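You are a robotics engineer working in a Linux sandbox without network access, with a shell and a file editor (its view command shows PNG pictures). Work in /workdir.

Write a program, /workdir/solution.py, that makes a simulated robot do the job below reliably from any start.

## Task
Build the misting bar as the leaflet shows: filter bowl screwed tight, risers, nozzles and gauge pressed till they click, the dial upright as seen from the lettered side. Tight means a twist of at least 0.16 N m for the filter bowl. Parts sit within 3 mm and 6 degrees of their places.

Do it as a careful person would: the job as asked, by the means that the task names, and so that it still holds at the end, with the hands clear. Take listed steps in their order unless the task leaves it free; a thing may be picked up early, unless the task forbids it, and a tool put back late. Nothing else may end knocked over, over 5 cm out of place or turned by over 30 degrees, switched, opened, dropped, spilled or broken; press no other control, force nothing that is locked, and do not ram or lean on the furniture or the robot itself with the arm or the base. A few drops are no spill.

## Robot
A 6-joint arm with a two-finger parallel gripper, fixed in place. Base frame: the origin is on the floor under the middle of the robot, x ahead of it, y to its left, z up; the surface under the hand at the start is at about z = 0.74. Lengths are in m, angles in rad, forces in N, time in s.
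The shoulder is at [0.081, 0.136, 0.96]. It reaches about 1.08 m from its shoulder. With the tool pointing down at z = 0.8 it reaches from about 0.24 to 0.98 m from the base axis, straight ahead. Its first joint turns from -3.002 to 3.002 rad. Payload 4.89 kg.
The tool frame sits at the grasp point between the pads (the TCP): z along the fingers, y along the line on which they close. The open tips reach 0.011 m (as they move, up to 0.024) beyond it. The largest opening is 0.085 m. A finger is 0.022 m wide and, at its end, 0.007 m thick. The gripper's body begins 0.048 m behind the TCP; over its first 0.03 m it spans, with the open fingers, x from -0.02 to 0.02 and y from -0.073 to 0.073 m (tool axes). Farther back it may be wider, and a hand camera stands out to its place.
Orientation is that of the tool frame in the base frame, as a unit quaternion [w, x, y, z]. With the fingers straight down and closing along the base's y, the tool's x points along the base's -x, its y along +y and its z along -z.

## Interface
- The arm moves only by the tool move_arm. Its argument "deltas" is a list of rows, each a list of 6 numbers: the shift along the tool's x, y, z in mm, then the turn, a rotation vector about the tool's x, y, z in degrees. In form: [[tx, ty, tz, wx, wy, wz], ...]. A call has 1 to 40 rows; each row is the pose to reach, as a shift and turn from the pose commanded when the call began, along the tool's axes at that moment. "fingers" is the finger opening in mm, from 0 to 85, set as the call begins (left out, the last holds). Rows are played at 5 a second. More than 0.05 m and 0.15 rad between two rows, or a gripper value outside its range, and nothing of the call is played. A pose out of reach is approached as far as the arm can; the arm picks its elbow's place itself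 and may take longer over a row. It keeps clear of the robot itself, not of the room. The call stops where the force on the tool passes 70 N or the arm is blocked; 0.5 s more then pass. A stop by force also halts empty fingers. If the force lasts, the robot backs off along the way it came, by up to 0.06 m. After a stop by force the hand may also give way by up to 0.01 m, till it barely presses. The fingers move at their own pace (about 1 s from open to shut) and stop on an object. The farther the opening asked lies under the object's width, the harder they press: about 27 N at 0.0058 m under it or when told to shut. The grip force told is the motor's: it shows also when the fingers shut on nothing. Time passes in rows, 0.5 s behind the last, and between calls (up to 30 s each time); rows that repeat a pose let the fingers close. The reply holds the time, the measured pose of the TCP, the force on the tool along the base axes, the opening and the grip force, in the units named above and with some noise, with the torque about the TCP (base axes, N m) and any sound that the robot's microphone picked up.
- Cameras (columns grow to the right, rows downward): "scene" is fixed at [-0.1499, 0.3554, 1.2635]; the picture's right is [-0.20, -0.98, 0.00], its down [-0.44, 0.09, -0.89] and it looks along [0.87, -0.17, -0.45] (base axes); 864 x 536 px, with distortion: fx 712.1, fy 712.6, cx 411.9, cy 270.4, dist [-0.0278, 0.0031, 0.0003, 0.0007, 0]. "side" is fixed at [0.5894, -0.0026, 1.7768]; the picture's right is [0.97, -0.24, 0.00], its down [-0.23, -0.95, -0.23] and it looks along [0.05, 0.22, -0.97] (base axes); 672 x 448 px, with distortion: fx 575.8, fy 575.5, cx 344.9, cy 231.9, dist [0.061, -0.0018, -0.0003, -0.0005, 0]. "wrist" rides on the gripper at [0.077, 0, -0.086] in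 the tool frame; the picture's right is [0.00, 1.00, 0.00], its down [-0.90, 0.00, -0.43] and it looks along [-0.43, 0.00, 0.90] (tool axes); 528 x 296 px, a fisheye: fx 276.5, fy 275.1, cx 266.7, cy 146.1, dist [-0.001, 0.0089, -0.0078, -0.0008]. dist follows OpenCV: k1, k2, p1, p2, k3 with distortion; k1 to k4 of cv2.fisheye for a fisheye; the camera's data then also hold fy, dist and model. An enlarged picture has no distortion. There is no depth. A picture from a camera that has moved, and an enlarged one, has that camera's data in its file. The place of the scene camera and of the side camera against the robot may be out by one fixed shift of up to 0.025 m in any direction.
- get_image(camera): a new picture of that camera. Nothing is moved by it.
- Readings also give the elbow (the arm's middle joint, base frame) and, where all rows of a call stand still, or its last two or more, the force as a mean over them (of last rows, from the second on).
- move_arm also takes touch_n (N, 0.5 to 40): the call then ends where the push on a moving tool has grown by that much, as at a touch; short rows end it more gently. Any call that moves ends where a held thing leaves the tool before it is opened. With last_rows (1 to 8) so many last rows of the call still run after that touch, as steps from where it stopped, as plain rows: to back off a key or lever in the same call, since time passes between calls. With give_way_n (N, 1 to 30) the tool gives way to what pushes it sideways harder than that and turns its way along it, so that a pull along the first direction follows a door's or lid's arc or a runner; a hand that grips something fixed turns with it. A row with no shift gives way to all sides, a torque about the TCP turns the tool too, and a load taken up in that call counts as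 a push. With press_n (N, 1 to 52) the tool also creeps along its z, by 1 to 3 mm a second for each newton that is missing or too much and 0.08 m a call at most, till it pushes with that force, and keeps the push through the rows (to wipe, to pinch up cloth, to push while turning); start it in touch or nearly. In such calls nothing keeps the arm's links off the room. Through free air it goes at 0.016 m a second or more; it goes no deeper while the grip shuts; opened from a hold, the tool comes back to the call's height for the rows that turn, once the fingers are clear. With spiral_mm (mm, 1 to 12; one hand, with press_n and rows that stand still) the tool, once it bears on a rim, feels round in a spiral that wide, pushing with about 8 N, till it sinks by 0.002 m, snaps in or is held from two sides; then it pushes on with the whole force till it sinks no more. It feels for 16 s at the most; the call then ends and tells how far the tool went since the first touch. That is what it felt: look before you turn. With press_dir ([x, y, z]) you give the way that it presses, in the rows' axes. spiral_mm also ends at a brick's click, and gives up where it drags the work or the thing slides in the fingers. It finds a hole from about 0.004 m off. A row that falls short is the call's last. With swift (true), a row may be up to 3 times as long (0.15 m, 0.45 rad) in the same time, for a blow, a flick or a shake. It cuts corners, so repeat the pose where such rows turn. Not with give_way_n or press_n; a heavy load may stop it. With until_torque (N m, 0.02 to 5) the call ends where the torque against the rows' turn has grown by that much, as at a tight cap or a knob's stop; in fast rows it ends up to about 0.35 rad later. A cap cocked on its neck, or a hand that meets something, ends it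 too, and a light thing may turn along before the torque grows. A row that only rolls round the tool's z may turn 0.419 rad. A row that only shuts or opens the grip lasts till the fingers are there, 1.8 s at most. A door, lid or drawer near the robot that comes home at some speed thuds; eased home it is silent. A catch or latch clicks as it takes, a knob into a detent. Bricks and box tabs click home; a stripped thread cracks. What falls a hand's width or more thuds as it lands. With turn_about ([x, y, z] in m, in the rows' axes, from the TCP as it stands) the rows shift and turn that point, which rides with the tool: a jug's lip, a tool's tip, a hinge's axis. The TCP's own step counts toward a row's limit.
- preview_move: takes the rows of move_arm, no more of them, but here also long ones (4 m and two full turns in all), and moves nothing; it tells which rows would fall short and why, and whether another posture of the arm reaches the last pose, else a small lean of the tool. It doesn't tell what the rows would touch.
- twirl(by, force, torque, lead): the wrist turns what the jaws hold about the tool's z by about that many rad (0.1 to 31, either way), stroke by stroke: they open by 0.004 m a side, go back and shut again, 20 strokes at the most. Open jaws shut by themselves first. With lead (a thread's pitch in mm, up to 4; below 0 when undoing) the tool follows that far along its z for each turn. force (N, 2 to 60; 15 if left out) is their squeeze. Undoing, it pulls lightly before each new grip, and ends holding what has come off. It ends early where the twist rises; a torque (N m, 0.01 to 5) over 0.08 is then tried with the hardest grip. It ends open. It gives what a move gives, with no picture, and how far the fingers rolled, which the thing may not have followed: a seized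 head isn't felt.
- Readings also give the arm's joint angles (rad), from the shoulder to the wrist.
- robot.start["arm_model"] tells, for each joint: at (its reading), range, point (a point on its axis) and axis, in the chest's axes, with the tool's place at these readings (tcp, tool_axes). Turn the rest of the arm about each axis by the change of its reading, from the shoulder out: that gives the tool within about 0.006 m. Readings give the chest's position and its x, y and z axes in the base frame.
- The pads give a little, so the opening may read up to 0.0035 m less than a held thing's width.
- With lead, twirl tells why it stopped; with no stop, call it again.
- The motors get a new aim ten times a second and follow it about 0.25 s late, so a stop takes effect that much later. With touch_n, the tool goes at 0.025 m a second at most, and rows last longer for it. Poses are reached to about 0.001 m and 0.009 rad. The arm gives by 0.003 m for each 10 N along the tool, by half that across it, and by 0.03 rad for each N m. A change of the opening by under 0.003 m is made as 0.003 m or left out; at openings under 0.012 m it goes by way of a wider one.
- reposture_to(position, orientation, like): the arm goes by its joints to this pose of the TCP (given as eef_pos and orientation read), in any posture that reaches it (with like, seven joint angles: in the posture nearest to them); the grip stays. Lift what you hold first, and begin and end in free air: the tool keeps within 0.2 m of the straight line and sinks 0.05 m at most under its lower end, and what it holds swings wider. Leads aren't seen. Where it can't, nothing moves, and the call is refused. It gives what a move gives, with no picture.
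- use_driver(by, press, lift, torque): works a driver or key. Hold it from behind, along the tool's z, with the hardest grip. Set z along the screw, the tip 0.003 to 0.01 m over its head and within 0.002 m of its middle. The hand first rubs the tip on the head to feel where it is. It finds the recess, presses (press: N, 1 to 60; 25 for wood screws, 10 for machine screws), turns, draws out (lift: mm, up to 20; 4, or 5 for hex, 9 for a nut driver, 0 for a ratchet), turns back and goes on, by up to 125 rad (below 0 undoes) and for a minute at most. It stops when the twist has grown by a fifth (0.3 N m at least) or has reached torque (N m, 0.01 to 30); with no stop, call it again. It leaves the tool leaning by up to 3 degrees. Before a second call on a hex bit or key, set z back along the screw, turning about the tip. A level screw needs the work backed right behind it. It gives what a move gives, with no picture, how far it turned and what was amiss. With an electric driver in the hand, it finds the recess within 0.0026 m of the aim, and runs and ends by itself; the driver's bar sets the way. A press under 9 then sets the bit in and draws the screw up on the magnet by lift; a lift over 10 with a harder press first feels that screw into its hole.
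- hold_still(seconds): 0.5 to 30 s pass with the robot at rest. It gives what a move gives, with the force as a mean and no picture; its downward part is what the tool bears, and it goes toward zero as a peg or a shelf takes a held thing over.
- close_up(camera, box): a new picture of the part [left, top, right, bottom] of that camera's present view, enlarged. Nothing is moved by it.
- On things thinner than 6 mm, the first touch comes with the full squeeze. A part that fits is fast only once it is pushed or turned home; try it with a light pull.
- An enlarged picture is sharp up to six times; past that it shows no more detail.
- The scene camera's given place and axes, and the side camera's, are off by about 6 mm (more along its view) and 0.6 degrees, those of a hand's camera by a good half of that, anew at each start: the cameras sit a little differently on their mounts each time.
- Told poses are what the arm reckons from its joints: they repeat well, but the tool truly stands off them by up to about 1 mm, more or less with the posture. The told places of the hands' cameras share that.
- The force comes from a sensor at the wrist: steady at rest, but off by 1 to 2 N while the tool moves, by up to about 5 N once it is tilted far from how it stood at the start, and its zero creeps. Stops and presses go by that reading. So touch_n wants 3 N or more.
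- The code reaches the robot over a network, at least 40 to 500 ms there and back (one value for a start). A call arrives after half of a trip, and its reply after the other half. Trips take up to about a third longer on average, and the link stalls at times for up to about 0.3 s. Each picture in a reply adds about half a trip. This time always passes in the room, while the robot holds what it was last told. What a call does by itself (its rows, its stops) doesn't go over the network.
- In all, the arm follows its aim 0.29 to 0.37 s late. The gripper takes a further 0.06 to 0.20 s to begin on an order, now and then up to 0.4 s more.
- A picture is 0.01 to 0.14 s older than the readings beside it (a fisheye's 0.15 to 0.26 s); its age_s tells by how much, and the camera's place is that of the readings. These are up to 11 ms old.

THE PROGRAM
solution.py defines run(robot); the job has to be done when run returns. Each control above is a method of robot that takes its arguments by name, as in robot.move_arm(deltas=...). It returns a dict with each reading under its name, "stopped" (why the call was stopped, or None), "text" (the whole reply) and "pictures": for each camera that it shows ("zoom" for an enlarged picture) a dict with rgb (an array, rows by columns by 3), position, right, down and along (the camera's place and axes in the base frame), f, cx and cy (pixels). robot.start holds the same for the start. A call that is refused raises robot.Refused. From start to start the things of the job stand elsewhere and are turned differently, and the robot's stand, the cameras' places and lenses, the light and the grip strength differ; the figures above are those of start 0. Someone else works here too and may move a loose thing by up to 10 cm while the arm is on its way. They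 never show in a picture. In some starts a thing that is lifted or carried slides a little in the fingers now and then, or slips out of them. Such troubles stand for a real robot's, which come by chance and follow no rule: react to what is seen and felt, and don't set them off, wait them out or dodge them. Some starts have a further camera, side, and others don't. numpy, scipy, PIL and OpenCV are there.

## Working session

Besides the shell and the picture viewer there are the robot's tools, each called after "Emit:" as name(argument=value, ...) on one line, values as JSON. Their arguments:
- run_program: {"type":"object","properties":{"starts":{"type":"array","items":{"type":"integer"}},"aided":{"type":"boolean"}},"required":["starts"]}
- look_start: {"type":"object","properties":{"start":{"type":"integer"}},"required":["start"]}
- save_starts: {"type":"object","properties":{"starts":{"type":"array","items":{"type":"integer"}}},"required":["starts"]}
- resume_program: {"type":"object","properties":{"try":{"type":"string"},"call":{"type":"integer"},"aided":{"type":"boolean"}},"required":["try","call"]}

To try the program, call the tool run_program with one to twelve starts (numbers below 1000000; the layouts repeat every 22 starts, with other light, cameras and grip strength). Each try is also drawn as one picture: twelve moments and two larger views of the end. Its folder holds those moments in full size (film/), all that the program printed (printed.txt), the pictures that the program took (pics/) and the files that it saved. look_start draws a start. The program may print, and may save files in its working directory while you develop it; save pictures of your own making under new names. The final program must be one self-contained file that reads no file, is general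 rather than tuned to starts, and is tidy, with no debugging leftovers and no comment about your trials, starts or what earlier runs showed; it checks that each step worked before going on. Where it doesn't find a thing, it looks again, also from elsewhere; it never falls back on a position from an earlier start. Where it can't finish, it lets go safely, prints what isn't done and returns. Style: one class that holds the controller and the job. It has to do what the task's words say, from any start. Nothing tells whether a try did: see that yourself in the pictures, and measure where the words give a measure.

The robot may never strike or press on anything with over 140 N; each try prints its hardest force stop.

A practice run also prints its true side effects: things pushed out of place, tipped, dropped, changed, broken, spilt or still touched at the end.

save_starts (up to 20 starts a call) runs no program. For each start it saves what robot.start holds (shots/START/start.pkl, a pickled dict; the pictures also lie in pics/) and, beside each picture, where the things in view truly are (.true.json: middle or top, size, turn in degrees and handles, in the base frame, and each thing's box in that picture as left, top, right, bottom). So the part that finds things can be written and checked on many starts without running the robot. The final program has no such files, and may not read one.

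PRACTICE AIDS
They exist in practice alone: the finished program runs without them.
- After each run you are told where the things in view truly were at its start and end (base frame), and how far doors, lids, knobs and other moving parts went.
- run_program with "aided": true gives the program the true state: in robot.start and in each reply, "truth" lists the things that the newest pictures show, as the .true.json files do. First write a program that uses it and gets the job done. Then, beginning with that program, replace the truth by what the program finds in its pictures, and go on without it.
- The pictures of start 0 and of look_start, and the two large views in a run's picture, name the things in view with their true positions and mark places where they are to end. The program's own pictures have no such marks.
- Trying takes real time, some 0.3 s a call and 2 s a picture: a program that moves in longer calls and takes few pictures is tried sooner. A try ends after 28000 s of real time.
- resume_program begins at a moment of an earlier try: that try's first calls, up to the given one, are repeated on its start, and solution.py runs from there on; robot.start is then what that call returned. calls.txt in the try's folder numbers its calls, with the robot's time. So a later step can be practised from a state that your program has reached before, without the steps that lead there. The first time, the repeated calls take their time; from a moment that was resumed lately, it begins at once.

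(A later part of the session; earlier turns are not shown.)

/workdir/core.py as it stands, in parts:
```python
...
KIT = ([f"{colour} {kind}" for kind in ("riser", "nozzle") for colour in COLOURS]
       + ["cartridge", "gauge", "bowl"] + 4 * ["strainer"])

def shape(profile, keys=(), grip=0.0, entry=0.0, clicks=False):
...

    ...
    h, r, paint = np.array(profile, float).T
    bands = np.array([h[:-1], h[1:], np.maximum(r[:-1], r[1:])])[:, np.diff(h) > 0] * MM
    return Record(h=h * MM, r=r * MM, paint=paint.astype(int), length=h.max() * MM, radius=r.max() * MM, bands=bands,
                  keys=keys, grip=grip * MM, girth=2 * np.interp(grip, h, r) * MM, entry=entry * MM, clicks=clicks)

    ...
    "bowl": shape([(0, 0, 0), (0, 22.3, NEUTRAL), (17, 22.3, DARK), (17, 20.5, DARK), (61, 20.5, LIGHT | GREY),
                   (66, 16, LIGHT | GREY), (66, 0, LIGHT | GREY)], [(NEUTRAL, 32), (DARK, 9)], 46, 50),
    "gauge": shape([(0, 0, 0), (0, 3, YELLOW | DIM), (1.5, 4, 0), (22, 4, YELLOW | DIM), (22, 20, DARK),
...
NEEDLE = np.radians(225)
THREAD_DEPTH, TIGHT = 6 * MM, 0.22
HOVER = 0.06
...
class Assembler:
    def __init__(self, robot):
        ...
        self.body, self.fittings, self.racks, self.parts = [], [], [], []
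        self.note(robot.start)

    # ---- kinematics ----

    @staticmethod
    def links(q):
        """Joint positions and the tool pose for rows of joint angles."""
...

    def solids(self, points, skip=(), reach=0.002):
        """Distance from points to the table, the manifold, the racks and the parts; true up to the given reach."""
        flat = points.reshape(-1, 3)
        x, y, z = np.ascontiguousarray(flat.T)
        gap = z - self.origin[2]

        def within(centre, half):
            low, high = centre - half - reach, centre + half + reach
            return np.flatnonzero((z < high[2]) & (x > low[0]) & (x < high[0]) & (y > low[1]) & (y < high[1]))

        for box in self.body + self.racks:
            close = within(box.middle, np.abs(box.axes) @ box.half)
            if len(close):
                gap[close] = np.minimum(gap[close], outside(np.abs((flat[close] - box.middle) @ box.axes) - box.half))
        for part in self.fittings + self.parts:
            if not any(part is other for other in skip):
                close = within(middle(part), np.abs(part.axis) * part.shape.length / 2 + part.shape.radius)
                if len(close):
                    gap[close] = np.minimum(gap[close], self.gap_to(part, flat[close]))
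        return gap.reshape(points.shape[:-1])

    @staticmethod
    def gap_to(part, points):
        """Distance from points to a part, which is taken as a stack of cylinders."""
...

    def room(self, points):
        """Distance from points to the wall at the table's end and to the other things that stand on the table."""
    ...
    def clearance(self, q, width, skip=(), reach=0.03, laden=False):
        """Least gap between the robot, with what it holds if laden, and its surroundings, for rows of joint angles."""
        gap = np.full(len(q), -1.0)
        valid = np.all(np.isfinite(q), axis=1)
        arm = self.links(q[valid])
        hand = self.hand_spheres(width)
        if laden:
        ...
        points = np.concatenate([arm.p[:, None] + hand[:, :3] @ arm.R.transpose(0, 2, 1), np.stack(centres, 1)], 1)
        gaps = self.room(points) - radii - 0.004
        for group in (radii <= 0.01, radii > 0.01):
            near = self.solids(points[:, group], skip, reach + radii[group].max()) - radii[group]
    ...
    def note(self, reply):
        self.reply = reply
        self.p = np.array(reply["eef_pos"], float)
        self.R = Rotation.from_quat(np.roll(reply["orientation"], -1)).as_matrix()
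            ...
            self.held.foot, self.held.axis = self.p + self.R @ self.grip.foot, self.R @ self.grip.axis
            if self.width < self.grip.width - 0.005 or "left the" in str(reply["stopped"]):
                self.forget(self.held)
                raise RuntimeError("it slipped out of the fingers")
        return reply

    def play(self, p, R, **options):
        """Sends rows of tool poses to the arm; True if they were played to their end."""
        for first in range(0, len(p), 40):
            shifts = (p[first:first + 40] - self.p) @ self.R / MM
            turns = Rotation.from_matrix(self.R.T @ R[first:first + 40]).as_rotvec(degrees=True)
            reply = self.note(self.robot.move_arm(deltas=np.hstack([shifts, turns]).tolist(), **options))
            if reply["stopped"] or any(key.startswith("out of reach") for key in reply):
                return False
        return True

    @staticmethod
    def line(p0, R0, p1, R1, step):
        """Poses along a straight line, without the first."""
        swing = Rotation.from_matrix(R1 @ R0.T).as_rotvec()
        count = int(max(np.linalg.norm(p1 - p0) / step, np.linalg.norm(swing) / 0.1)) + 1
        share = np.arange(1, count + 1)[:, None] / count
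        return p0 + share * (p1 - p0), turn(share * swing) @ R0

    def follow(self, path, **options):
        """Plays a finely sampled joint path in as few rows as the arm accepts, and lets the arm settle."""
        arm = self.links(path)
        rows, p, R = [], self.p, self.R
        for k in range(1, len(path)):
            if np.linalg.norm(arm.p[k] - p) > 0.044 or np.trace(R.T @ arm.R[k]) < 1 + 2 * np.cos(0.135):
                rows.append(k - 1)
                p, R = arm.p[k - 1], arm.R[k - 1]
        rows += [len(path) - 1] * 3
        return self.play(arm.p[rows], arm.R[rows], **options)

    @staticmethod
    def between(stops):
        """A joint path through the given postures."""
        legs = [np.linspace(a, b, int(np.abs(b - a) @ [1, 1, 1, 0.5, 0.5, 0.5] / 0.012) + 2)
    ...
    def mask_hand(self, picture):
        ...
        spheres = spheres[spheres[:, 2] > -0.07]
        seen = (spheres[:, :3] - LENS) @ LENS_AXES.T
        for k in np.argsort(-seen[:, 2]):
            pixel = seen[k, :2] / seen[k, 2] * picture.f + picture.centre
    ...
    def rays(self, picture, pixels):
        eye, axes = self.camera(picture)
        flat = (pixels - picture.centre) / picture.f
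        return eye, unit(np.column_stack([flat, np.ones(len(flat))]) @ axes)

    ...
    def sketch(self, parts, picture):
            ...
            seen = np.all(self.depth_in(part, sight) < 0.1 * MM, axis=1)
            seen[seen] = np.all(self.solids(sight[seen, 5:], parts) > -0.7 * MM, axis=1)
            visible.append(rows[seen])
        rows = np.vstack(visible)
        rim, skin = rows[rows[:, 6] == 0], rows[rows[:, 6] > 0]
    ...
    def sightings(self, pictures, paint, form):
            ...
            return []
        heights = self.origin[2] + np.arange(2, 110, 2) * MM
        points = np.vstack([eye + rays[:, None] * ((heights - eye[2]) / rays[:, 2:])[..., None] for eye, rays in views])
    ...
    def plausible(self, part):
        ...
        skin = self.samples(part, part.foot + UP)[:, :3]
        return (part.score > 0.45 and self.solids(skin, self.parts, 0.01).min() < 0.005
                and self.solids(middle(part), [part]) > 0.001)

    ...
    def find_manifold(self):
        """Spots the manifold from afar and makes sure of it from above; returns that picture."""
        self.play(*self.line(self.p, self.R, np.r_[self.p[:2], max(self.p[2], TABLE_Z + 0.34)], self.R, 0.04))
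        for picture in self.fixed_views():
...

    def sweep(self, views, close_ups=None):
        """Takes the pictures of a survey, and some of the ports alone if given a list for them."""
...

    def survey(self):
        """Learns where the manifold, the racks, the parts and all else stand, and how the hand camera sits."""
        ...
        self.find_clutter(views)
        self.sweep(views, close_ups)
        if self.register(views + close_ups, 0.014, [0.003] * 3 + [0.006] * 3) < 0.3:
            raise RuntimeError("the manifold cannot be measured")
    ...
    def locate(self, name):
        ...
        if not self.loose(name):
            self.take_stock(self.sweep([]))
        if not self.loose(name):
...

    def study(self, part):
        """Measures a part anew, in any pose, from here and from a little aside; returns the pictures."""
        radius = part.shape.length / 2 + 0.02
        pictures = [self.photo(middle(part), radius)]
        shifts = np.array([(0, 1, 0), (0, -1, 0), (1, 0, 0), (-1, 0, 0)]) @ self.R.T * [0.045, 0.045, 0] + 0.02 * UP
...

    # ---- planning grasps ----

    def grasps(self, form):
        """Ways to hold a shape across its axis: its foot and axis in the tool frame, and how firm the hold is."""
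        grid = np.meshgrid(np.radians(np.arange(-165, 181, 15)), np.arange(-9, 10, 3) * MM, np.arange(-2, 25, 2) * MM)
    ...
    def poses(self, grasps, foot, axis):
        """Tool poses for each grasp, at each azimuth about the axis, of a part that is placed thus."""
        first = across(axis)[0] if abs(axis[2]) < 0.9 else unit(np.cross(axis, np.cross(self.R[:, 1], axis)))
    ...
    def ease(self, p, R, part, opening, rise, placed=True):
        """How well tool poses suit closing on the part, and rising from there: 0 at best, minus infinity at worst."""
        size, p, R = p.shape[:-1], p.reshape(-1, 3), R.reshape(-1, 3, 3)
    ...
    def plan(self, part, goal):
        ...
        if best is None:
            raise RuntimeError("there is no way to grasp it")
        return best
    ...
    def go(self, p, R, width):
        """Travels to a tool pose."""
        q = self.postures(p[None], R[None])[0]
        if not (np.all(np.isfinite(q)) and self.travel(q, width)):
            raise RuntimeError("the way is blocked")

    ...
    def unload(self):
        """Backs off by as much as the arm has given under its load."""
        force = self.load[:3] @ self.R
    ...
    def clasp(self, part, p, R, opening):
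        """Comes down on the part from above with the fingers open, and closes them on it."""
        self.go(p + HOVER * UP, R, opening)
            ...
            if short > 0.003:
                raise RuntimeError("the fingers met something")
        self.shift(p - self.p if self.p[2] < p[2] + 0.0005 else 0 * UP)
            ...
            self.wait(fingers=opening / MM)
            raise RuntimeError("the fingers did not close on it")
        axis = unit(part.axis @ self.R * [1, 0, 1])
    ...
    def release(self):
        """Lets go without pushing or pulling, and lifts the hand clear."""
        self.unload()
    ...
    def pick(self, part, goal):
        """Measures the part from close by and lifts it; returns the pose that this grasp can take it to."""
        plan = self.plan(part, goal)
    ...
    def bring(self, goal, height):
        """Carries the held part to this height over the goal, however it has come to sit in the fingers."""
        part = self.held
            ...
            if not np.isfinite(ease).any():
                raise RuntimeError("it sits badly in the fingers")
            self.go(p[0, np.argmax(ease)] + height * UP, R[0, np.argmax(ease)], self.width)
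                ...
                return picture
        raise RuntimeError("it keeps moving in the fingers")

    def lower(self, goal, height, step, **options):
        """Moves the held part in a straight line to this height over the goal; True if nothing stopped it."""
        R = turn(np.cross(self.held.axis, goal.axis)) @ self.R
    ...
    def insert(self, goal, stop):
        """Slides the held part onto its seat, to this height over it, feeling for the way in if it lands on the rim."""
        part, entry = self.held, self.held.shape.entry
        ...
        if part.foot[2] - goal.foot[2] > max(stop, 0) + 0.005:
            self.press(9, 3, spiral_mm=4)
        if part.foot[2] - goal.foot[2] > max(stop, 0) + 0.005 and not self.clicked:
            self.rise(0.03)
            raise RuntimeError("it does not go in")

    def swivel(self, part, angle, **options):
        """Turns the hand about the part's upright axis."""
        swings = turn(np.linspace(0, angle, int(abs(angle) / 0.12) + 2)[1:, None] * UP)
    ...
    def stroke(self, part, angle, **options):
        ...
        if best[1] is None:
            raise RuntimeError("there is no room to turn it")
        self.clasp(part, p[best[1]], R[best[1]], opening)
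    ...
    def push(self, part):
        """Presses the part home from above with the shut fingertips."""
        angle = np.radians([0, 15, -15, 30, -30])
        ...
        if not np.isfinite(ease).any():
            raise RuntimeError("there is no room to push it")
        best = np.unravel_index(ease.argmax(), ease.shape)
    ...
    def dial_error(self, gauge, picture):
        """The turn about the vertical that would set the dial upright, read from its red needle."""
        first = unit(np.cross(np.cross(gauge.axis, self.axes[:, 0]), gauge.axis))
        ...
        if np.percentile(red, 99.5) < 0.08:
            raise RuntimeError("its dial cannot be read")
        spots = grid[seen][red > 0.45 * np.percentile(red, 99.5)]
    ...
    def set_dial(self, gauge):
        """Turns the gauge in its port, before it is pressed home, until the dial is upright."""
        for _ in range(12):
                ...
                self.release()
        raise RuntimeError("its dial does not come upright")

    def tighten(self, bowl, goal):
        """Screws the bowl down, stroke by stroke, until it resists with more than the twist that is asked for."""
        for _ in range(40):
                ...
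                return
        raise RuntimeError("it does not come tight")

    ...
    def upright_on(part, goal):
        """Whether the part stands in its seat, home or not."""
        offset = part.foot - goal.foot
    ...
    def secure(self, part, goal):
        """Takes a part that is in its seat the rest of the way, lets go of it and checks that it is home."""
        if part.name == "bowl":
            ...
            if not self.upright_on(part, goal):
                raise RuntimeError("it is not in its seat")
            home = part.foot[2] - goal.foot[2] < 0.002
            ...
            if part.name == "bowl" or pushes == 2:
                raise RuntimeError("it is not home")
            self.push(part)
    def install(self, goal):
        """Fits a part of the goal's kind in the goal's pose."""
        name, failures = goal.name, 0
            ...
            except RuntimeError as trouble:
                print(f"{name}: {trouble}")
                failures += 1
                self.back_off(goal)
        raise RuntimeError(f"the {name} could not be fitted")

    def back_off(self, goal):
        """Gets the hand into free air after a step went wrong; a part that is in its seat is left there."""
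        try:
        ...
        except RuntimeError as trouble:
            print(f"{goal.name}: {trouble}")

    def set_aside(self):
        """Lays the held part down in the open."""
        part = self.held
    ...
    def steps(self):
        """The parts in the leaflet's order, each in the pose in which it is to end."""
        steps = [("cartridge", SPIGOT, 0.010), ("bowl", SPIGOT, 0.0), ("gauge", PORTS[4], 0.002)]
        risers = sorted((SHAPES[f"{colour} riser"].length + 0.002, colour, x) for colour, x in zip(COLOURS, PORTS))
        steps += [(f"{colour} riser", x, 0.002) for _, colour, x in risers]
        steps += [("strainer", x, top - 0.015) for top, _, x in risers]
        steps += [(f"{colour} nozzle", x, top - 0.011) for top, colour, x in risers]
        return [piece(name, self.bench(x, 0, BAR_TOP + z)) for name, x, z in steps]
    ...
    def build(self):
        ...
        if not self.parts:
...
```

```bash
cd /workdir
cat > edit1.py <<'E'
s=open('core.py').read()
def rep(a,b,cnt=1):
    global s
    assert s.count(a)>=1,a
    s=s.replace(a,b)
def section(start,end,new):
    global s
    i=s.index(start); j=s.index(end,i) if end else len(s)
    s=s[:i]+new+s[j:]

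section('    def solids(self','    @staticmethod\n    def gap_to','''    def solids(self, points, skip=(), reach=0.002):
        """Distance from points to the manifold, the racks and the parts, up to the given reach."""
        flat = points.reshape(-1, 3)
        x, y, z = columns = np.ascontiguousarray(flat.T)
        gap = np.full(len(flat), reach)
        things = self.body + self.racks + [part for part in self.fittings + self.parts
                                           if not any(part is other for other in skip)]
        if not len(flat) or not things:
            return gap.reshape(points.shape[:-1])
        centres, halves = np.array([(thing.middle, np.abs(thing.axes) @ thing.half) if hasattr(thing, "half") else (
            middle(thing), np.abs(thing.axis) * thing.shape.length / 2 + thing.shape.radius)
            for thing in things]).transpose(1, 0, 2)
        lows, highs = centres - halves - reach, centres + halves + reach
        for k in np.flatnonzero(np.all((lows < columns.max(axis=1)) & (highs > columns.min(axis=1)), axis=1)):
            thing, low, high = things[k], lows[k], highs[k]
            close = np.flatnonzero((z < high[2]) & (x > low[0]) & (x < high[0]) & (y > low[1]) & (y < high[1]))
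            if len(close):
                gap[close] = np.minimum(gap[close], self.gap_to(thing, flat[close]))
        return gap.reshape(points.shape[:-1])

''')
section('    def gap_to(part','    def room(','''    def gap_to(thing, points):
        """Distance from points to a box, or to a part, which is taken as a stack of cylinders."""
        if hasattr(thing, "half"):
            return outside(np.abs((points - thing.middle) @ thing.axes) - thing.half)
        offset = points - thing.foot
        height = offset @ thing.axis
        aside = np.sqrt(np.maximum(dot(offset, offset) - height ** 2, 0))
        gap = np.inf
        for low, high, radius in thing.shape.bands.T:
            beyond, beside = np.maximum(low - height, height - high), aside - radius
            gap = np.minimum(gap, np.where((beyond > 0) & (beside > 0), np.hypot(beyond, beside),
                                           np.maximum(beyond, beside)))
        return gap

''')
rep('''    bands = np.array([h[:-1], h[1:], np.maximum(r[:-1], r[1:])])[:, np.diff(h) > 0] * MM
''','''    stack = np.array([h[:-1], h[1:], np.maximum(r[:-1], r[1:])])[:, np.diff(h) > 0] * MM
    starts = np.flatnonzero(np.diff(stack[2], prepend=0))
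    bands = np.array([stack[0, starts], np.r_[stack[0, starts[1:]], stack[1, -1]], stack[2, starts]])
''')
rep('''        """Least gap between the robot, with what it holds if laden, and its surroundings, for rows of joint angles."""
''','''        """Least gap between the robot, with what it holds if laden, and its surroundings, for rows of joint angles.

        The table's height is known so well that a gap to it counts for more than it measures.
        """
''')
rep('''        gaps = self.room(points) - radii - 0.004
''','''        gaps = np.minimum(self.room(points) - radii - 0.004, 2.5 * (points[..., 2] - TABLE_Z - radii))
''')
rep('''            seen[seen] = np.all(self.solids(sight[seen, 5:], parts) > -0.7 * MM, axis=1)
''','''            seen[seen] = np.all(self.solids(sight[seen, 5:], parts) > -0.7 * MM, axis=1)
            seen &= rows[:, 2] > TABLE_Z - 2.5 * MM
''')
rep('''        return (part.score > 0.45 and self.solids(skin, self.parts, 0.01).min() < 0.005
                and self.solids(middle(part), [part]) > 0.001)''','''        support = min(self.solids(skin, [part], 0.01).min(), skin[:, 2].min() - TABLE_Z)
        return (part.score > 0.45 and support < 0.005 and middle(part)[2] > TABLE_Z + 0.001
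                and self.solids(middle(part), [part]) > 0.001)''')
rep("heights = self.origin[2] + np.arange(2, 110, 2) * MM","heights = self.origin[2] + np.arange(2, 170, 2) * MM")
rep('''        self.note(robot.start)
''','''        self.note(robot.start)
        self.aim = self.p, self.R
''')
section('    def play(self','    def follow(','''    def play(self, p, R, **options):
        """Sends rows of tool poses to the arm; True if they were played to their end.

        Rows count from the pose last commanded, which is estimated from what was asked and what was reached.
        """
        for first in range(0, len(p), 40):
            asked_p, asked_R = p[first:first + 40], R[first:first + 40]
            shifts = (asked_p - self.aim[0]) @ self.aim[1] / MM
            turns = Rotation.from_matrix(self.aim[1].T @ asked_R).as_rotvec(degrees=True)
            reply = self.note(self.robot.move_arm(deltas=np.hstack([shifts, turns]).tolist(), **options))
            short = reply["stopped"] or any(key.startswith("out of reach") for key in reply)
            lost = short or "press_n" in options or np.linalg.norm(self.p - asked_p[-1]) > 0.002
            self.aim = self.blend(asked_p[-1], asked_R[-1], self.p, self.R, 1.0 if lost else 0.3)
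            if self.held and (self.width < self.grip.width - 0.005 or "left the" in str(reply["stopped"])):
                self.forget(self.held)
                raise RuntimeError("it slipped out of the fingers")
            if short:
                return False
        return True

    @staticmethod
    def blend(p0, R0, p1, R1, share):
        """The poses at this share of the way from one pose to another."""
        return p0 + share * (p1 - p0), turn(share * Rotation.from_matrix(R1 @ R0.T).as_rotvec()) @ R0

    def line(self, p, R, step):
        """Poses along the straight line from the present one, without that."""
        swing = Rotation.from_matrix(R @ self.aim[1].T).magnitude()
        count = int(max(np.linalg.norm(p - self.aim[0]) / step, swing / 0.1)) + 1
        return self.blend(*self.aim, p, R, np.arange(1, count + 1)[:, None] / count)

''')
rep('''            if self.width < self.grip.width - 0.005 or "left the" in str(reply["stopped"]):
                self.forget(self.held)
                raise RuntimeError("it slipped out of the fingers")
        return reply''','''        return reply''')
rep("        self.reply = reply\n","")
rep("rows, p, R = [], self.p, self.R","rows, (p, R) = [], self.aim")
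rep("rows += [len(path) - 1] * 3","rows += [len(path) - 1] * 2")
rep('''        seen = (spheres[:, :3] - LENS) @ LENS_AXES.T
''','''        eye, axes = self.camera(picture)
        seen = (self.p + spheres[:, :3] @ self.R.T - eye) @ axes.T
''')
rep("self.play(*self.line(self.p, self.R, np.r_[self.p[:2], max(self.p[2], TABLE_Z + 0.34)], self.R, 0.04))","self.shift(max(TABLE_Z + 0.34 - self.p[2], 0) * UP, 0.04)")
section('    def sweep(self','    def survey(','''    def sweep(self):
        """Looks at the whole bench from many sides; yields each picture."""
        for (x, y), lean, roll in SURVEY:
            if self.viewpoint(self.bench(x, y), 0.46, self.axes @ np.r_[lean, 1], roll):
                yield self.photo(self.bench(x, y), 0.30)

''')
rep('''        self.sweep(views, close_ups)
''','''        for view in self.sweep():
            views.append(view)
            if len(views) < 4:
                self.find_clutter(views)
            ports = min(self.bench(np.array([-0.1, 0.09]), 0, BAR_TOP), key=lambda p: np.linalg.norm(p - self.p))
            if 2 < len(views) < 10:
                close_ups.append(self.photo(ports, 0.09))
''')
rep("self.take_stock(self.sweep([]))","self.take_stock(list(self.sweep()))")
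section('    # ---- planning grasps ----',None,open('new_tail.py').read())
open('core.py','w').write(s)
E
cat > new_tail.py <<'E'
    # ---- planning grasps ----

    def grasps(self, form):
        """Ways to hold a shape across its axis: its foot and axis in the tool frame, and how firm the hold is."""
        grid = np.meshgrid(np.radians(np.arange(-165, 181, 15)), np.array([-7.5, -4, 0, 4, 7.5]) * MM,
                           np.array([0.5, 2, 3.5, 5, 6.5, 8, 10, 13, 18]) * MM)
        angle, aside, deep = (g.ravel() for g in grid)
        axis = np.stack([np.sin(angle), 0 * angle, -np.cos(angle)], -1)
        foot = np.stack([aside, 0 * aside, self.tip(form.girth) - deep], -1) - form.grip * axis
        heights = np.arange(0.25, form.length / MM, 0.5) * MM
        line = foot[:, None] + heights[:, None] * axis[:, None]
        back = self.tip(form.girth) - line[..., 2]
        on_pad = np.minimum.reduce([0.011 - np.abs(line[..., 0]), back, 0.037 - back])
        excess = np.interp(heights, form.h, form.r) - form.girth / 2
        contact = np.sum(np.clip(on_pad / 0.005, 0, 1) * (np.abs(excess) < 0.3 * MM), axis=1) * 0.5 * MM
        keep = (contact > 2 * MM) & ~np.any((on_pad > -0.003) & (excess > 0.3 * MM), axis=1)
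        firm = np.sqrt(np.minimum(contact / min(contact.max(), 0.02), 1)) - 8 * np.abs(aside) - 2 * np.abs(deep - 0.013)
        return Record(foot=foot[keep], axis=axis[keep], firm=firm[keep], central=(aside == 0)[keep] & (deep[keep] > 0.009))

    def poses(self, grasps, foot, axis):
        """Tool poses for each grasp, at each azimuth about the axis, of a part that is placed thus."""
        first = across(axis)[0] if abs(axis[2]) < 0.9 else unit(np.cross(axis, np.cross(self.R[:, 1], axis)))
        y = turn(AZIMUTHS[:, None] * axis) @ first
        world = np.stack([np.cross(y, axis), y, 0 * y + axis], -1)
        inner = np.reshape(grasps.axis, (-1, 3))
        y = unit([0, 1, 0] - inner * inner[:, 1:2])
        R = world @ np.stack([np.cross(y, inner), y, inner], -2)[:, None]
        return foot - (R @ np.reshape(grasps.foot, (-1, 1, 3, 1)))[..., 0], R

    @staticmethod
    def uprightness(R):
        """Zero for a tool that points straight down, less as it leans, and minus infinity where it leans too far."""
        return np.where(R[..., 2, 2] < -0.2, -0.3 * np.arccos(np.clip(-R[..., 2, 2], -1, 1)) ** 2, -np.inf)

    def ease(self, p, R, part, opening, rise, placed=True):
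        """How well tool poses suit closing on the part, and rising from there: 0 at best, minus infinity at worst."""
        size, p, R = p.shape[:-1], p.reshape(-1, 3), R.reshape(-1, 3, 3)
        ease, closed = self.uprightness(R), min(part.shape.girth, opening)
        lowest = p[:, 2] + R[:, 2, 2] * self.tip(closed) - np.abs(R[:, 2, :2]) @ [0.011, closed / 2 + 0.007]
        ease[lowest < TABLE_Z] = -np.inf
        rows = np.flatnonzero(np.isfinite(ease))
        low, high = self.postures(p[rows], R[rows]), self.postures(p[rows] + rise * UP, R[rows])
        gap = np.where(np.abs(high - low).sum(axis=1) < 2, 1.0, -1.0)
        for q, width, skip in ((low, opening, [] if placed else [part]), (low, closed, [part]),
                               ((low + high) / 2, opening, [part]), (high, opening, [part])):
            good = gap > 0.8 * MM
            if good.any():
                gap[good] = np.minimum(gap[good], self.clearance(q[good], width, skip, 0.005))
        strain = np.maximum(0.6 - high[:, 2], 0) + np.maximum(np.abs(low[:, 4] - 1.5) - 0.8, 0)
        cost = 1.2 * (1 - gap / 0.005) ** 2 + strain + 0.02 * np.abs(high - self.q).sum(axis=1)
        ease[rows] -= np.where(gap > 0.8 * MM, cost, np.inf)
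        return ease.reshape(size)

    def rests(self, part):
        """Poses in which the part could lie in the open; those with its top toward the robot come first."""
        spots = self.bench(*np.meshgrid(MAP_X[::4], MAP_Y[MAP_Y > self.table_front + 0.07][::4])).reshape(-1, 3)
        free = np.minimum.reduce([self.solids(spots + 0.01 * UP, [part], 0.08), self.room(spots + 0.01 * UP),
                                  self.room(spots + 0.1 * UP) - 0.06])
        merit = free - 0.15 * np.abs(np.linalg.norm((spots - SHOULDER)[:, :2], axis=1) - 0.62)
        merit -= 0.02 * np.linalg.norm(spots - part.foot, axis=1)
        places = []
        for _ in range(3):
            places.append(np.r_[spots[np.argmax(merit), :2], TABLE_Z + part.shape.radius])
            merit[np.linalg.norm(spots - places[-1], axis=1) < 0.1] = -np.inf
        rests = []
        for angles in ([0], [50, -50], [100, -100], [180]):
            for place in places:
                axes = heading(np.arctan2(*(SHOULDER - place)[1::-1]) + np.radians(angles))
                rests += [piece(part.name, place - axis * part.shape.length / 2, axis) for axis in axes]
        return rests

    def choose(self, part, goal, least=-np.inf, lift=MM):
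        """The best grasp that takes the part to this height over the goal, if there is one of the least merit."""
        grasps, best = self.grasps(part.shape), None
        p, R = self.poses(grasps, part.foot, part.axis)
        goal_p, goal_R = self.poses(grasps, goal.foot + lift * UP, goal.axis)
        bound = grasps.firm + self.uprightness(R).max(axis=1) + self.uprightness(goal_R).max(axis=1)
        for spare, handicap in ((0.014, 0.0), (0.008, 0.1)):
            opening = 2 * part.shape.radius + spare
            for rows in np.array_split(np.argsort(-bound), 16):
                rows = rows[bound[rows] - handicap > least + 0.15]
                if not len(rows):
                    break
                lifting = self.ease(p[rows], R[rows], part, opening, HOVER)
                merit = grasps.firm[rows] + lifting.max(axis=1) - handicap
                good = merit > least
                merit[good] += self.ease(goal_p[rows[good]], goal_R[rows[good]], part, part.shape.girth + 0.01,
                                         part.shape.entry + 0.02, False).max(axis=1)
                if merit.max() > least:
                    least, pose = merit.max(), (rows[np.argmax(merit)], np.argmax(lifting[np.argmax(merit)]))
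                    best = Record(p=p[pose], R=R[pose], opening=opening, merit=least, goal=goal)
        return best

    def plan(self, part, goal):
        """A grasp that takes the part to its goal, or else to a rest from which it can be taken better; or None."""
        best = self.choose(part, goal)
        least = best.merit if best else -np.inf
        if least > -0.3:
            return best
        for rest in self.rests(part):
            # What stands on its head is let go leaning, and falls over.
            axis = unit(rest.axis - 0.45 * UP * (part.axis[2] < -0.7))
            there = self.choose(part, piece(part.name, rest.foot - axis[2] * part.shape.length * UP, axis),
                                least + 0.3, 0.006)
            if there:
                kept, self.parts = self.parts, [rest if other is part else other for other in self.parts]
                onward, self.parts = self.choose(rest, goal, least + 0.3), kept
                merit = min(there.merit, onward.merit) - 0.3 if onward else min(there.merit, 0) - 1.5
                if merit > least:
                    best, least = there, merit
                if onward and onward.merit > min(there.merit, -0.3):
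                    break
        return best

    # ---- handling ----

    def go(self, p, R, width):
        """Travels to a tool pose."""
        q = self.postures(p[None], R[None])[0]
        if not (np.all(np.isfinite(q)) and self.travel(q, width)):
            raise RuntimeError("the way is blocked")

    def shift(self, offset, step=0.015, **options):
        return self.play(*self.line(self.aim[0] + offset, self.aim[1], step), **options)

    def wait(self, rows=1, **options):
        return self.play(*(np.repeat(pose[None], rows, 0) for pose in self.aim), **options)

    def over(self, p, R):
        """The lowest point well over a tool pose at which the hand has room to open wide."""
        points = p + np.r_[HOVER:0.17:0.02, 0.04, 0.02, 0.0][:, None] * UP
        q = self.postures(points, np.repeat(R[None], len(points), 0))
        return points[np.argmax(self.clearance(q, OPEN, [self.held], 0.01))]

    def rise(self):
        """Lifts the hand straight up into free air."""
        self.play(*self.line(self.over(*self.aim), self.aim[1], 0.015))

    def zero_load(self):
        self.tare, self.load = self.tare + self.load, np.zeros(6)

    def unload(self):
        """Backs off by as much as the arm has given under its load."""
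        force = self.load[:3] @ self.R
        if np.linalg.norm(force) > 4:
            self.shift(self.R @ (force * [0.2, 0.2, 0.4]) * MM, 0.01)

    def clasp(self, part, p, R, opening):
        """Comes down on the part from above with the fingers open, and closes them on it."""
        self.go(p + HOVER * UP, R, opening)
        self.zero_load()
        if not self.play(*self.line(p, R, 0.005), touch_n=6):
            if self.p[2] - p[2] > 0.003:
                raise RuntimeError("the fingers met something")
            self.shift(0.001 * UP)
        self.close(part, opening)

    def close(self, part, opening):
        self.wait(fingers=0)
        if abs(self.width + 0.0005 - part.shape.girth) > 0.003:
            self.wait(2)
        if abs(self.width + 0.0005 - part.shape.girth) > 0.003:
            self.wait(fingers=opening / MM)
            raise RuntimeError("the fingers did not close on it")
        axis = unit(part.axis @ self.R * [1, 0, 1])
        held_at = (part.foot + part.shape.grip * part.axis - self.p) @ self.R * [1, 0, 1]
        self.held, self.grip = part, Record(foot=held_at - part.shape.grip * axis, axis=axis, width=self.width)

    def release(self):
        """Lets go without pushing or pulling, and lifts the hand clear."""
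        self.unload()
        part, self.held = self.held, None
        self.wait(fingers=(part.shape.girth + 0.01) / MM)
        self.rise()

    def roll_free(self, part):
        """Rolls a lying part under the shut fingertips, away from whatever is too close beside it."""
        side, centre = across(part.axis)[0], part.foot + part.shape.grip * part.axis
        probes = centre + np.array([[[1.0]], [[-1.0]]]) * side * (part.shape.radius + np.array([[0.008], [0.025]]))
        gaps = np.minimum(self.solids(probes, [part], 0.02), self.room(probes)).sum(axis=1)
        side = side if gaps[0] > gaps[1] else -side
        lean, flip, ahead = (g.ravel() for g in np.meshgrid(np.radians([0, 20, -20, 40, -40]), [1, -1], [-4, -1, 2]))
        R = turn(lean[:, None] * side) @ np.stack([np.cross(side, -UP), side, -UP], -1) * np.stack(
            [flip, flip, 1 + 0 * flip], -1)[:, None]
        edge = np.stack([-0.011 * np.sign(np.round(R[:, 2, 0], 3)), 0 * lean, 0 * lean + self.tip(0)], -1)
        p = centre + part.shape.girth / 2 * UP + ahead[:, None] * MM * side - (R @ edge[..., None])[..., 0]
        ease = self.ease(p, R, part, 0.0, 0.03, False) - 0.03 * ahead
        if abs(part.axis[2]) > 0.5 or not np.isfinite(ease).any():
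            raise RuntimeError("there is no way to grasp it")
        best = np.argmax(ease)
        travel = (6 - ahead[best]) * MM
        for _ in range(2):
            self.go(p[best] + 0.03 * UP, R[best], 0.0)
            self.wait(fingers=0)
            self.shift(-0.034 * UP, 0.002, touch_n=4)
            self.shift(2 * travel * side, 0.003, press_n=5, press_dir=(-UP @ self.R).tolist())
            self.shift(0.03 * UP, 0.005)
            part.foot, p[best] = part.foot + travel * side, p[best] + (travel - (4 + ahead[best]) * MM) * side
            travel = 0.01

    def pick(self, part, goal):
        """Measures the part from close by and lifts it; returns the pose that this grasp can take it to."""
        plan = self.plan(part, goal)
        for attempt in range(6):
            if plan:
                self.go(self.over(plan.p, plan.R), plan.R, OPEN)
            else:
                self.viewpoint(middle(part), 0.22, UP)
            self.study(part)
            plan = self.plan(part, goal)
            if plan is None or plan.merit < -0.6 and abs(part.axis[2]) < 0.5 and attempt < 2 and self.hemmed_in(part):
                self.roll_free(part)
                plan = self.plan(part, goal)
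            elif np.trace(self.R.T @ plan.R) > 1 + 2 * np.cos(0.6) or attempt > 2:
                self.clasp(part, plan.p, plan.R, plan.opening)
                self.shift(HOVER * UP, 0.012)
                return plan.goal
        raise RuntimeError("there is no way to grasp it")

    def hemmed_in(self, part):
        """Whether something is in the way of a finger on either side of a lying part."""
        beside = np.array([[1], [-1]]) * across(part.axis)[0] * (part.shape.radius + 0.008)
        return self.solids(part.foot + part.shape.grip * part.axis + beside, [part], 0.02).min() < 0.012

    def check_grip(self):
        """Looks whether the held part has slid in the fingers, and if so measures how it sits now."""
        part = self.held
        picture = self.photo(middle(part), part.shape.length / 2 + 0.015)
        pivot = part.foot + part.shape.grip * part.axis
        kept, self.parts = self.parts, [other for other in self.parts if other is not part]
        still = piece(part.name, part.foot, part.axis)
        still.score = self.fit([still], [picture], [0.0007] * 3 + [0.005] * 3, 0.0015, self.R, pivot=pivot)
        trials = [piece(part.name, pivot + swing @ (part.foot - pivot), swing @ part.axis)
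                  for swing in turn(np.radians(np.arange(-60, 61, 6))[:, None] * self.R[:, 1])]
        trials = sorted(trials, key=lambda trial: -self.suits([trial], [picture], 0.008))[:3]
        for trial in trials:
            spread = [0.004, 0.001, 0.004, 0.01, 0.06, 0.01]
            trial.score = self.fit([trial], [picture], spread, 0.008, self.R, pivot=pivot)
        self.parts, best = kept, max(trials, key=lambda trial: trial.score)
        if best.score > max(still.score + 0.08, 0.45):
            self.grip.foot, self.grip.axis = (best.foot - self.p) @ self.R * [1, 0, 1], unit(best.axis @ self.R * [1, 0, 1])
            part.foot, part.axis = self.p + self.R @ self.grip.foot, self.R @ self.grip.axis
        picture.part = best if best.score > still.score else still
        picture.still, picture.best = still, best
        return picture

    def bring(self, goal, height, lift=MM):
        """Carries the held part to this height over the goal, however it has come to sit in the fingers."""
        part = self.held
        for _ in range(4):
            p, R = self.poses(self.grip, goal.foot + lift * UP, goal.axis)
            ease = self.ease(p[0], R[0], part, part.shape.girth + 0.01, height, False)
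            if not np.isfinite(ease).any():
                raise RuntimeError("it sits badly in the fingers")
            self.go(p[0, np.argmax(ease)] + (height - lift) * UP, R[0, np.argmax(ease)], self.width)
            picture = self.check_grip()
            if np.linalg.norm(part.foot - goal.foot - height * UP) < 0.008 and part.axis @ goal.axis > np.cos(0.15):
                return picture
        raise RuntimeError("it keeps moving in the fingers")

    def lower(self, goal, height, step, **options):
        """Moves the held part in a straight line to this height over the goal; True if nothing stopped it."""
        R = turn(np.cross(self.aim[1] @ self.grip.axis, goal.axis)) @ self.aim[1]
        return self.play(*self.line(goal.foot + height * UP - R @ self.grip.foot, R, step), **options)

    def lay_down(self, rest):
        self.bring(rest, 0.025, 0.006)
        self.zero_load()
        self.lower(rest, -0.003, 0.002, touch_n=3)
        self.release()

    def press(self, force, rows=8, **options):
        return self.wait(rows, press_n=force, press_dir=(-UP @ self.R).tolist(), **options)

    def insert(self, goal, stop):
        """Slides the held part onto its seat, to this height over it, feeling for the way in if it lands on the rim."""
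        part, entry = self.held, self.held.shape.entry
        picture = self.bring(goal, entry + 0.02)
        if part.name == "gauge":
            swing = turn(self.dial_error(picture.part, picture) * UP)
            R = swing @ turn(np.cross(part.axis, UP)) @ self.R
            p = goal.foot - R @ self.grip.foot
            if self.ease(p, R, part, part.shape.girth + 0.01, entry + 0.02, False) > -1.0:
                self.go(p + (entry + 0.02) * UP, R, self.width)
        self.lower(goal, entry + 0.008, 0.006)
        self.zero_load()
        self.clicked = False
        self.lower(goal, stop, 0.003, touch_n=5)
        for options in ({}, {"spiral_mm": 4}, None):
            if self.clicked or part.foot[2] - goal.foot[2] < stop + 0.008:
                return
            if options is not None:
                self.press(7, 5, **options)
        raise RuntimeError("it does not go in")

    def swivel(self, part, angle, **options):
        """Turns the hand about the part's upright axis."""
        swings = turn(np.linspace(0, angle, int(abs(angle) / 0.14) + 2)[1:, None] * UP)
        return self.play(part.foot + swings @ (self.aim[0] - part.foot), swings @ self.aim[1], **options)

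    def grip_to_turn(self, part, angle, opening):
        """Grips the part on its seat such that it can be turned; returns how much of the angle one stroke allows."""
        grasps = self.grasps(part.shape)
        p, R = (pose[grasps.central] for pose in self.poses(grasps, part.foot, UP))
        ease = self.ease(p, R, part, opening, HOVER)
        q = self.joints(p.reshape(-1, 3), R.reshape(-1, 3, 3)).reshape(*ease.shape, 6)
        way, best = int(np.sign(angle)) or 1, (-np.inf, None, 0)
        smooth = np.abs(np.roll(q, -way, 1) - q).sum(axis=2) < 1.5
        for steps in range(1, min(int(abs(angle) / AZIMUTHS[1]) + 2, 20)):
            ease = np.where(smooth, np.minimum(ease, np.roll(ease, -way, 1)), -np.inf)
            reach = min(steps * AZIMUTHS[1], abs(angle))
            merit = grasps.firm[grasps.central, None] + ease + 0.5 * np.log(reach + 0.01)
            if merit.max() > best[0]:
                best = merit.max(), np.unravel_index(merit.argmax(), merit.shape), way * reach
        if best[1] is None:
            raise RuntimeError("there is no room to turn it")
        self.clasp(part, p[best[1]], R[best[1]], opening)
        return best[2]

    def push(self, part):
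        """Presses the part home from above with the shut fingertips."""
        angle = np.radians([0, 15, -15, 30, -30])
        axis = np.stack([np.sin(angle), 0 * angle, -np.cos(angle)], -1)
        touch = np.stack([-0.005 * np.sign(angle), 0 * angle, 0 * angle + self.tip(0)], -1)
        p, R = self.poses(Record(foot=touch - part.shape.length * axis, axis=axis), part.foot, UP)
        ease = self.ease(p, R, part, 0.0, 0.04, False)
        if not np.isfinite(ease).any():
            raise RuntimeError("there is no room to push it")
        best = np.unravel_index(ease.argmax(), ease.shape)
        self.go(p[best] + 0.03 * UP, R[best], 0.0)
        self.wait(fingers=0)
        self.zero_load()
        self.shift(-0.036 * UP, 0.002, touch_n=4)
        self.press(36 if part.shape.clicks else 8, 12)
        self.unload()
        self.rise()

    # ---- the job ----

    def dial_error(self, gauge, picture):
        """The turn about the vertical that would set the dial upright, read from its red needle."""
        first = unit(np.cross(np.cross(gauge.axis, self.axes[:, 0]), gauge.axis))
        grid = np.mgrid[-140:141, -140:141].transpose(1, 2, 0) * 0.1 * MM
        face = gauge.foot + gauge.shape.length * gauge.axis + grid @ [first, np.cross(gauge.axis, first)]
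        tint, seen = self.lookup(picture, face, picture.tones[..., 1])
        seen &= np.linalg.norm(grid, axis=2) < 0.014
        red = tint[seen] - np.median(tint[seen]) if seen.mean() > 0.4 else np.zeros(1)
        if np.percentile(red, 99.5) < 0.08:
            raise RuntimeError("its dial cannot be read")
        spots = grid[seen][red > 0.45 * np.percentile(red, 99.5)]
        way = cv2.fitLine((spots / MM).astype(np.float32), cv2.DIST_HUBER, 0.3, 0.001, 0.001)[:2, 0]
        way = way * np.sign(way @ spots.mean(axis=0))
        return (NEEDLE - np.arctan2(way[1], way[0]) + np.pi) % (2 * np.pi) - np.pi

    def set_dial(self, gauge):
        """Turns the gauge in its port, before it is pressed home, until the dial is upright."""
        for _ in range(12):
            if self.held:
                picture = self.check_grip()
                error = self.dial_error(picture.part, picture)
                if abs(error) < np.radians(1.5):
                    return
                if abs(error) < 0.2:
                    self.swivel(gauge, error)
                    continue
                self.release()
            else:
                self.viewpoint(middle(gauge), 0.2, UP)
                error = self.dial_error(gauge, self.study(gauge)[0])
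            gauge.foot, gauge.axis = self.bench(PORTS[4], 0, BAR_TOP + 0.003), UP
            self.swivel(gauge, self.grip_to_turn(gauge, error, gauge.shape.girth + 0.012))
        raise RuntimeError("its dial does not come upright")

    def tighten(self, bowl, goal):
        """Screws the bowl down, stroke by stroke, until it resists with more than the twist that is asked for."""
        if self.held:
            self.release()
        opening = bowl.shape.girth + 0.02
        bowl.foot, bowl.axis = goal.foot + THREAD_DEPTH * UP, UP
        stroke = self.grip_to_turn(bowl, -2 * np.pi, opening)
        start = self.aim
        for _ in range(int(5 * 2 * np.pi / -stroke) + 1):
            self.zero_load()
            tight = not self.swivel(bowl, stroke, until_torque=0.22) and self.resists(bowl)
            self.held = None
            self.wait(fingers=opening / MM)
            if tight:
                return self.rise()
            bowl.foot, bowl.axis = goal.foot + THREAD_DEPTH * UP, UP
            turned = np.arctan2(np.cross(start[1][:, 1], self.R[:, 1])[2], start[1][:, 1] @ self.R[:, 1])
            self.swivel(bowl, (0.3 - turned) % (2 * np.pi) - 0.3)
            self.play(*self.line(*start, 0.01))
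            self.close(bowl, opening)
        self.release()
        raise RuntimeError("it does not come tight")

    def resists(self, bowl):
        """Turns the bowl on in small steps; True once it holds against the twist that counts as tight."""
        for _ in range(8):
            self.swivel(bowl, -0.06)
            if self.load[5] + np.cross(self.p - bowl.foot, self.load[:3])[2] > TIGHT:
                return True
        return False

    @staticmethod
    def upright_on(part, goal):
        """Whether the part stands in its seat, home or not."""
        offset = part.foot - goal.foot
        return np.hypot(*offset[:2]) < 0.003 and part.axis[2] > np.cos(0.12) and abs(offset[2]) < 0.011

    def secure(self, part, goal):
        """Takes a part that is in its seat the rest of the way, lets go of it and checks that it is home."""
        if part.name == "bowl":
            self.tighten(part, goal)
        elif part.name == "gauge" and not self.clicked:
            self.set_dial(part)
        for force in (22, 28):
            if self.held and part.shape.clicks and not self.clicked:
                self.press(force)
        if self.held:
            self.release()
        for pushes in range(3):
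            self.wait(fingers=OPEN / MM)
            pressed = self.clicked or pushes or not part.shape.clicks
            part.foot, part.axis = goal.foot, UP
            glance = self.photo(middle(part), part.shape.length / 2 + 0.02)
            part.score = self.suits([part], [glance], 0.002)
            if part.score < 0.6 or part.name == "bowl" or part.shape.clicks and not self.clicked:
                self.study(part, glance)
            if not self.upright_on(part, goal):
                raise RuntimeError("it is not in its seat")
            if pressed and part.foot[2] - goal.foot[2] < 0.003:
                part.foot, part.axis, part.seated = goal.foot, UP, True
                return
            if part.name == "bowl" or pushes == 2:
                raise RuntimeError("it is not home")
            self.push(part)

    def install(self, goal):
        """Fits a part of the goal's kind in the goal's pose."""
        name, failures = goal.name, 0
        stop = {"bowl": THREAD_DEPTH - 0.001, "gauge": 0.004}.get(name, -0.001)
        self.clicked = False
        for _ in range(10):
            try:
                if self.held and failures > 1:
                    failures = 0
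                    self.set_aside()
                part = self.held or self.locate(name)
                part = next((other for other in self.loose(name) if self.upright_on(other, goal)), part)
                if not self.held and not self.upright_on(part, goal):
                    reached = self.pick(part, goal)
                    if reached is not goal:
                        self.lay_down(reached)
                        continue
                if self.held:
                    self.insert(goal, stop)
                return self.secure(part, goal)
            except RuntimeError as trouble:
                print(f"{name}: {trouble}")
                failures += 1
                self.back_off(goal)
        raise RuntimeError(f"the {name} could not be fitted")

    def back_off(self, goal):
        """Gets the hand into free air after a step went wrong; a part that is in its seat is left there."""
        try:
            if self.held and self.upright_on(self.held, goal):
                self.release()
            elif self.p[2] < TABLE_Z + 0.25:
                self.rise()
        except RuntimeError as trouble:
            print(f"{goal.name}: {trouble}")

    def set_aside(self):
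        """Lays the held part down in the open."""
        part = self.held
        self.check_grip()
        rests = self.rests(part)
        rests += [piece(part.name, np.r_[middle(rest)[:2], TABLE_Z]) for rest in rests[:3]]
        ease = [self.ease(*self.poses(self.grip, rest.foot + 0.006 * UP, rest.axis), part, part.shape.girth + 0.01,
                          0.03, False).max() - 0.02 * k for k, rest in enumerate(rests)]
        self.lay_down(rests[np.argmax(ease)])

    def steps(self):
        """The parts in the leaflet's order, each in the pose in which it is to end."""
        steps = [("cartridge", SPIGOT, 0.010), ("bowl", SPIGOT, 0.0), ("gauge", PORTS[4], 0.002)]
        risers = sorted((SHAPES[f"{colour} riser"].length + 0.002, colour, x) for colour, x in zip(COLOURS, PORTS))
        steps += [(f"{colour} riser", x, 0.002) for _, colour, x in risers]
        steps += [("strainer", x, top - 0.015) for top, _, x in risers]
        steps += [(f"{colour} nozzle", x, top - 0.011) for top, colour, x in risers]
        return [piece(name, self.bench(x, 0, BAR_TOP + z)) for name, x, z in steps]

    def done(self, goal):
        return any(part.seated and part.name == goal.name and self.upright_on(part, goal) for part in self.parts)

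    def build(self):
        """Fits the parts in the leaflet's order."""
        if not self.parts:
            self.survey()
        for goal in self.steps():
            if not self.done(goal):
                self.install(goal)
E
python3 edit1.py
python3 - <<'E'
s=open('/workdir/core.py').read()
s=s.replace('''    def study(self, part):
        """Measures a part anew, in any pose, from here and from a little aside; returns the pictures."""
        radius = part.shape.length / 2 + 0.02
        pictures = [self.photo(middle(part), radius)]''','''    def study(self, part, first=None):
        """Measures a part anew, in any pose, from here and from a little aside; returns the pictures."""
        radius = part.shape.length / 2 + 0.02
        pictures = [first or self.photo(middle(part), radius)]''')
s=s.replace("THREAD_DEPTH, TIGHT = 6 * MM, 0.22","THREAD_DEPTH, TIGHT = 6 * MM, 0.27").replace("[(NEUTRAL, 32), (DARK, 9)], 46, 50)","[(NEUTRAL, 32), (DARK, 9)], 46, 56)")
open('/workdir/core.py','w').write(s)
s=open('/workdir/t_plan.py').read()
s=s.replace("pl=A.plan(p,goal); ax=p.axis@pl.R","pl=A.plan(p,goal)\n            if pl is None: raise RuntimeError\n            ax=p.axis@pl.R")
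s=s.replace("    ports=dict","    A.aim=A.p,A.R\n    ports=dict")
open('/workdir/t_plan.py','w').write(s)
E
ls /tmp/A*.pkl | wc -l; (python3 t_plan.py 0 1 2 3 4 5 > /tmp/o1 2>&1 &  python3 t_plan.py 6 7 8 9 10 11 > /tmp/o2 2>&1; wait); cat /tmp/o1 /tmp/o2
```

```text
12
0 ccar:0.9/0 bbow:0.3/60 ggau:0.9/0 rris:0.9/0 yris:0.9/0 bris:1.0/0 gris:1.0/0 sstr:0.5/0 sstr:0.5/0 sstr:0.5/0 sstr:0.4/-15 rnoz:0.1/-60 ynoz:0.7/-105* bnoz:0.7/105* gnoz:0.1/75 4
1 ccar:0.9/-15 bbow:0.7/-105* ggau:0.8/-15 rris:0.9/0 yris:0.9/0 bris:0.9/0 gris:0.9/0 sstr:0.5/0 sstr:0.4/-15 sstr:0.4/0 sstr:0.4/0 rnoz:0.3/90* ynoz:0.1/-75 bnoz:-0.1/-75 gnoz:0.7/-90* 3
2 ccar:0.9/0 bbow:0.3/60 ggau:0.7/-30 rris:0.9/0 yris:1.0/0 bris:1.0/0 gris:1.0/0 sstr:0.5/0 sstr:0.5/0 sstr:0.5/0 sstr:0.4/15 rnoz:-0.1/-75 ynoz:0.1/-60 bnoz:-0.2/90* gnoz:0.1/-75 3
3 ccar:0.9/-15 bbow:0.8/90* ggau:0.9/0 rris:0.9/0 yris:0.9/0 bris:0.9/0 gris:1.0/0 sstr:0.5/0 sstr:0.4/-15 sstr:0.1/-150* sstr:0.5/0 rnoz:0.7/105* ynoz:-0.1/-75 blue nozzle FAIL gnoz:0.2/60 7
4 ccar:0.7/-30 bbow:0.6/105* ggau:0.8/-15 rris:0.9/0 yris:0.9/0 bris:0.9/0 gris:0.9/0 sstr:0.5/0 sstr:0.4/-15 sstr:0.4/-15 sstr:0.4/0 rnoz:0.1/-60 ynoz:0.1/60 bnoz:0.7/-90* gnoz:0.2/-60 3
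5 ccar:0.8/-15 bbow:0.3/120* ggau:0.8/15 rris:0.9/0 yris:0.9/0 bris:0.9/0 gris:0.9/0 sstr:0.4/-15 sstr:0.4/0 sstr:0.4/0 sstr:0.5/0 rnoz:0.1/-60 ynoz:0.1/-60 bnoz:0.8/90* gnoz:0.1/-90* 3
6 ccar:0.9/0 bbow:0.6/-105* ggau:0.9/0 rris:0.9/0 yris:0.9/0 bris:0.9/0 gris:0.9/0 sstr:0.5/0 sstr:0.4/-15 sstr:0.4/0 sstr:0.4/-15 rnoz:0.8/90* ynoz:0.1/60 bnoz:0.1/60 gnoz:0.1/-75 3
7 ccar:0.4/-45 bbow:0.4/-60 ggau:0.9/0 rris:0.9/0 yris:0.9/0 bris:0.9/0 gris:0.9/0 sstr:0.1/-30 sstr:0.4/0 sstr:0.5/0 sstr:0.4/0 rnoz:0.8/90* ynoz:0.0/-45 bnoz:0.1/-75 green nozzle FAIL 4
8 ccar:0.9/0 bbow:0.5/45 ggau:0.9/0 rris:0.9/0 yris:0.9/0 bris:0.9/0 gris:0.9/0 sstr:0.5/0 sstr:0.4/-15 sstr:0.5/0 sstr:0.1/30 rnoz:0.0/60 ynoz:0.1/-60 bnoz:0.1/-60 gnoz:0.0/-75 3
9 ccar:0.9/0 bbow:0.8/105* ggau:0.9/0 rris:0.9/0 yris:0.9/0 bris:0.9/0 gris:0.9/0 sstr:0.4/0 sstr:0.4/0 sstr:0.4/-15 sstr:0.4/0 rnoz:0.7/-90* yellow nozzle FAIL bnoz:0.0/-75 gnoz:0.1/-75 5
10 ccar:0.7/-30 bbow:-0.3/120* ggau:0.9/-15 rris:0.9/0 yris:0.9/-15 bris:0.9/0 gris:0.9/-15 sstr:0.4/-15 sstr:0.4/-15 sstr:0.4/0 sstr:0.4/-15 rnoz:-0.2/-75 ynoz:-0.2/-75 blue nozzle FAIL gnoz:0.2/-60 4
11 ccar:0.9/0 bbow:0.5/-45 ggau:0.9/0 rris:0.9/0 yris:0.9/0 bris:0.9/0 gris:0.9/0 sstr:0.5/0 sstr:0.4/0 sstr:0.4/-15 sstr:0.1/-30 rnoz:0.8/90* ynoz:0.4/90* bnoz:0.1/-60 gnoz:0.1/60 5
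```

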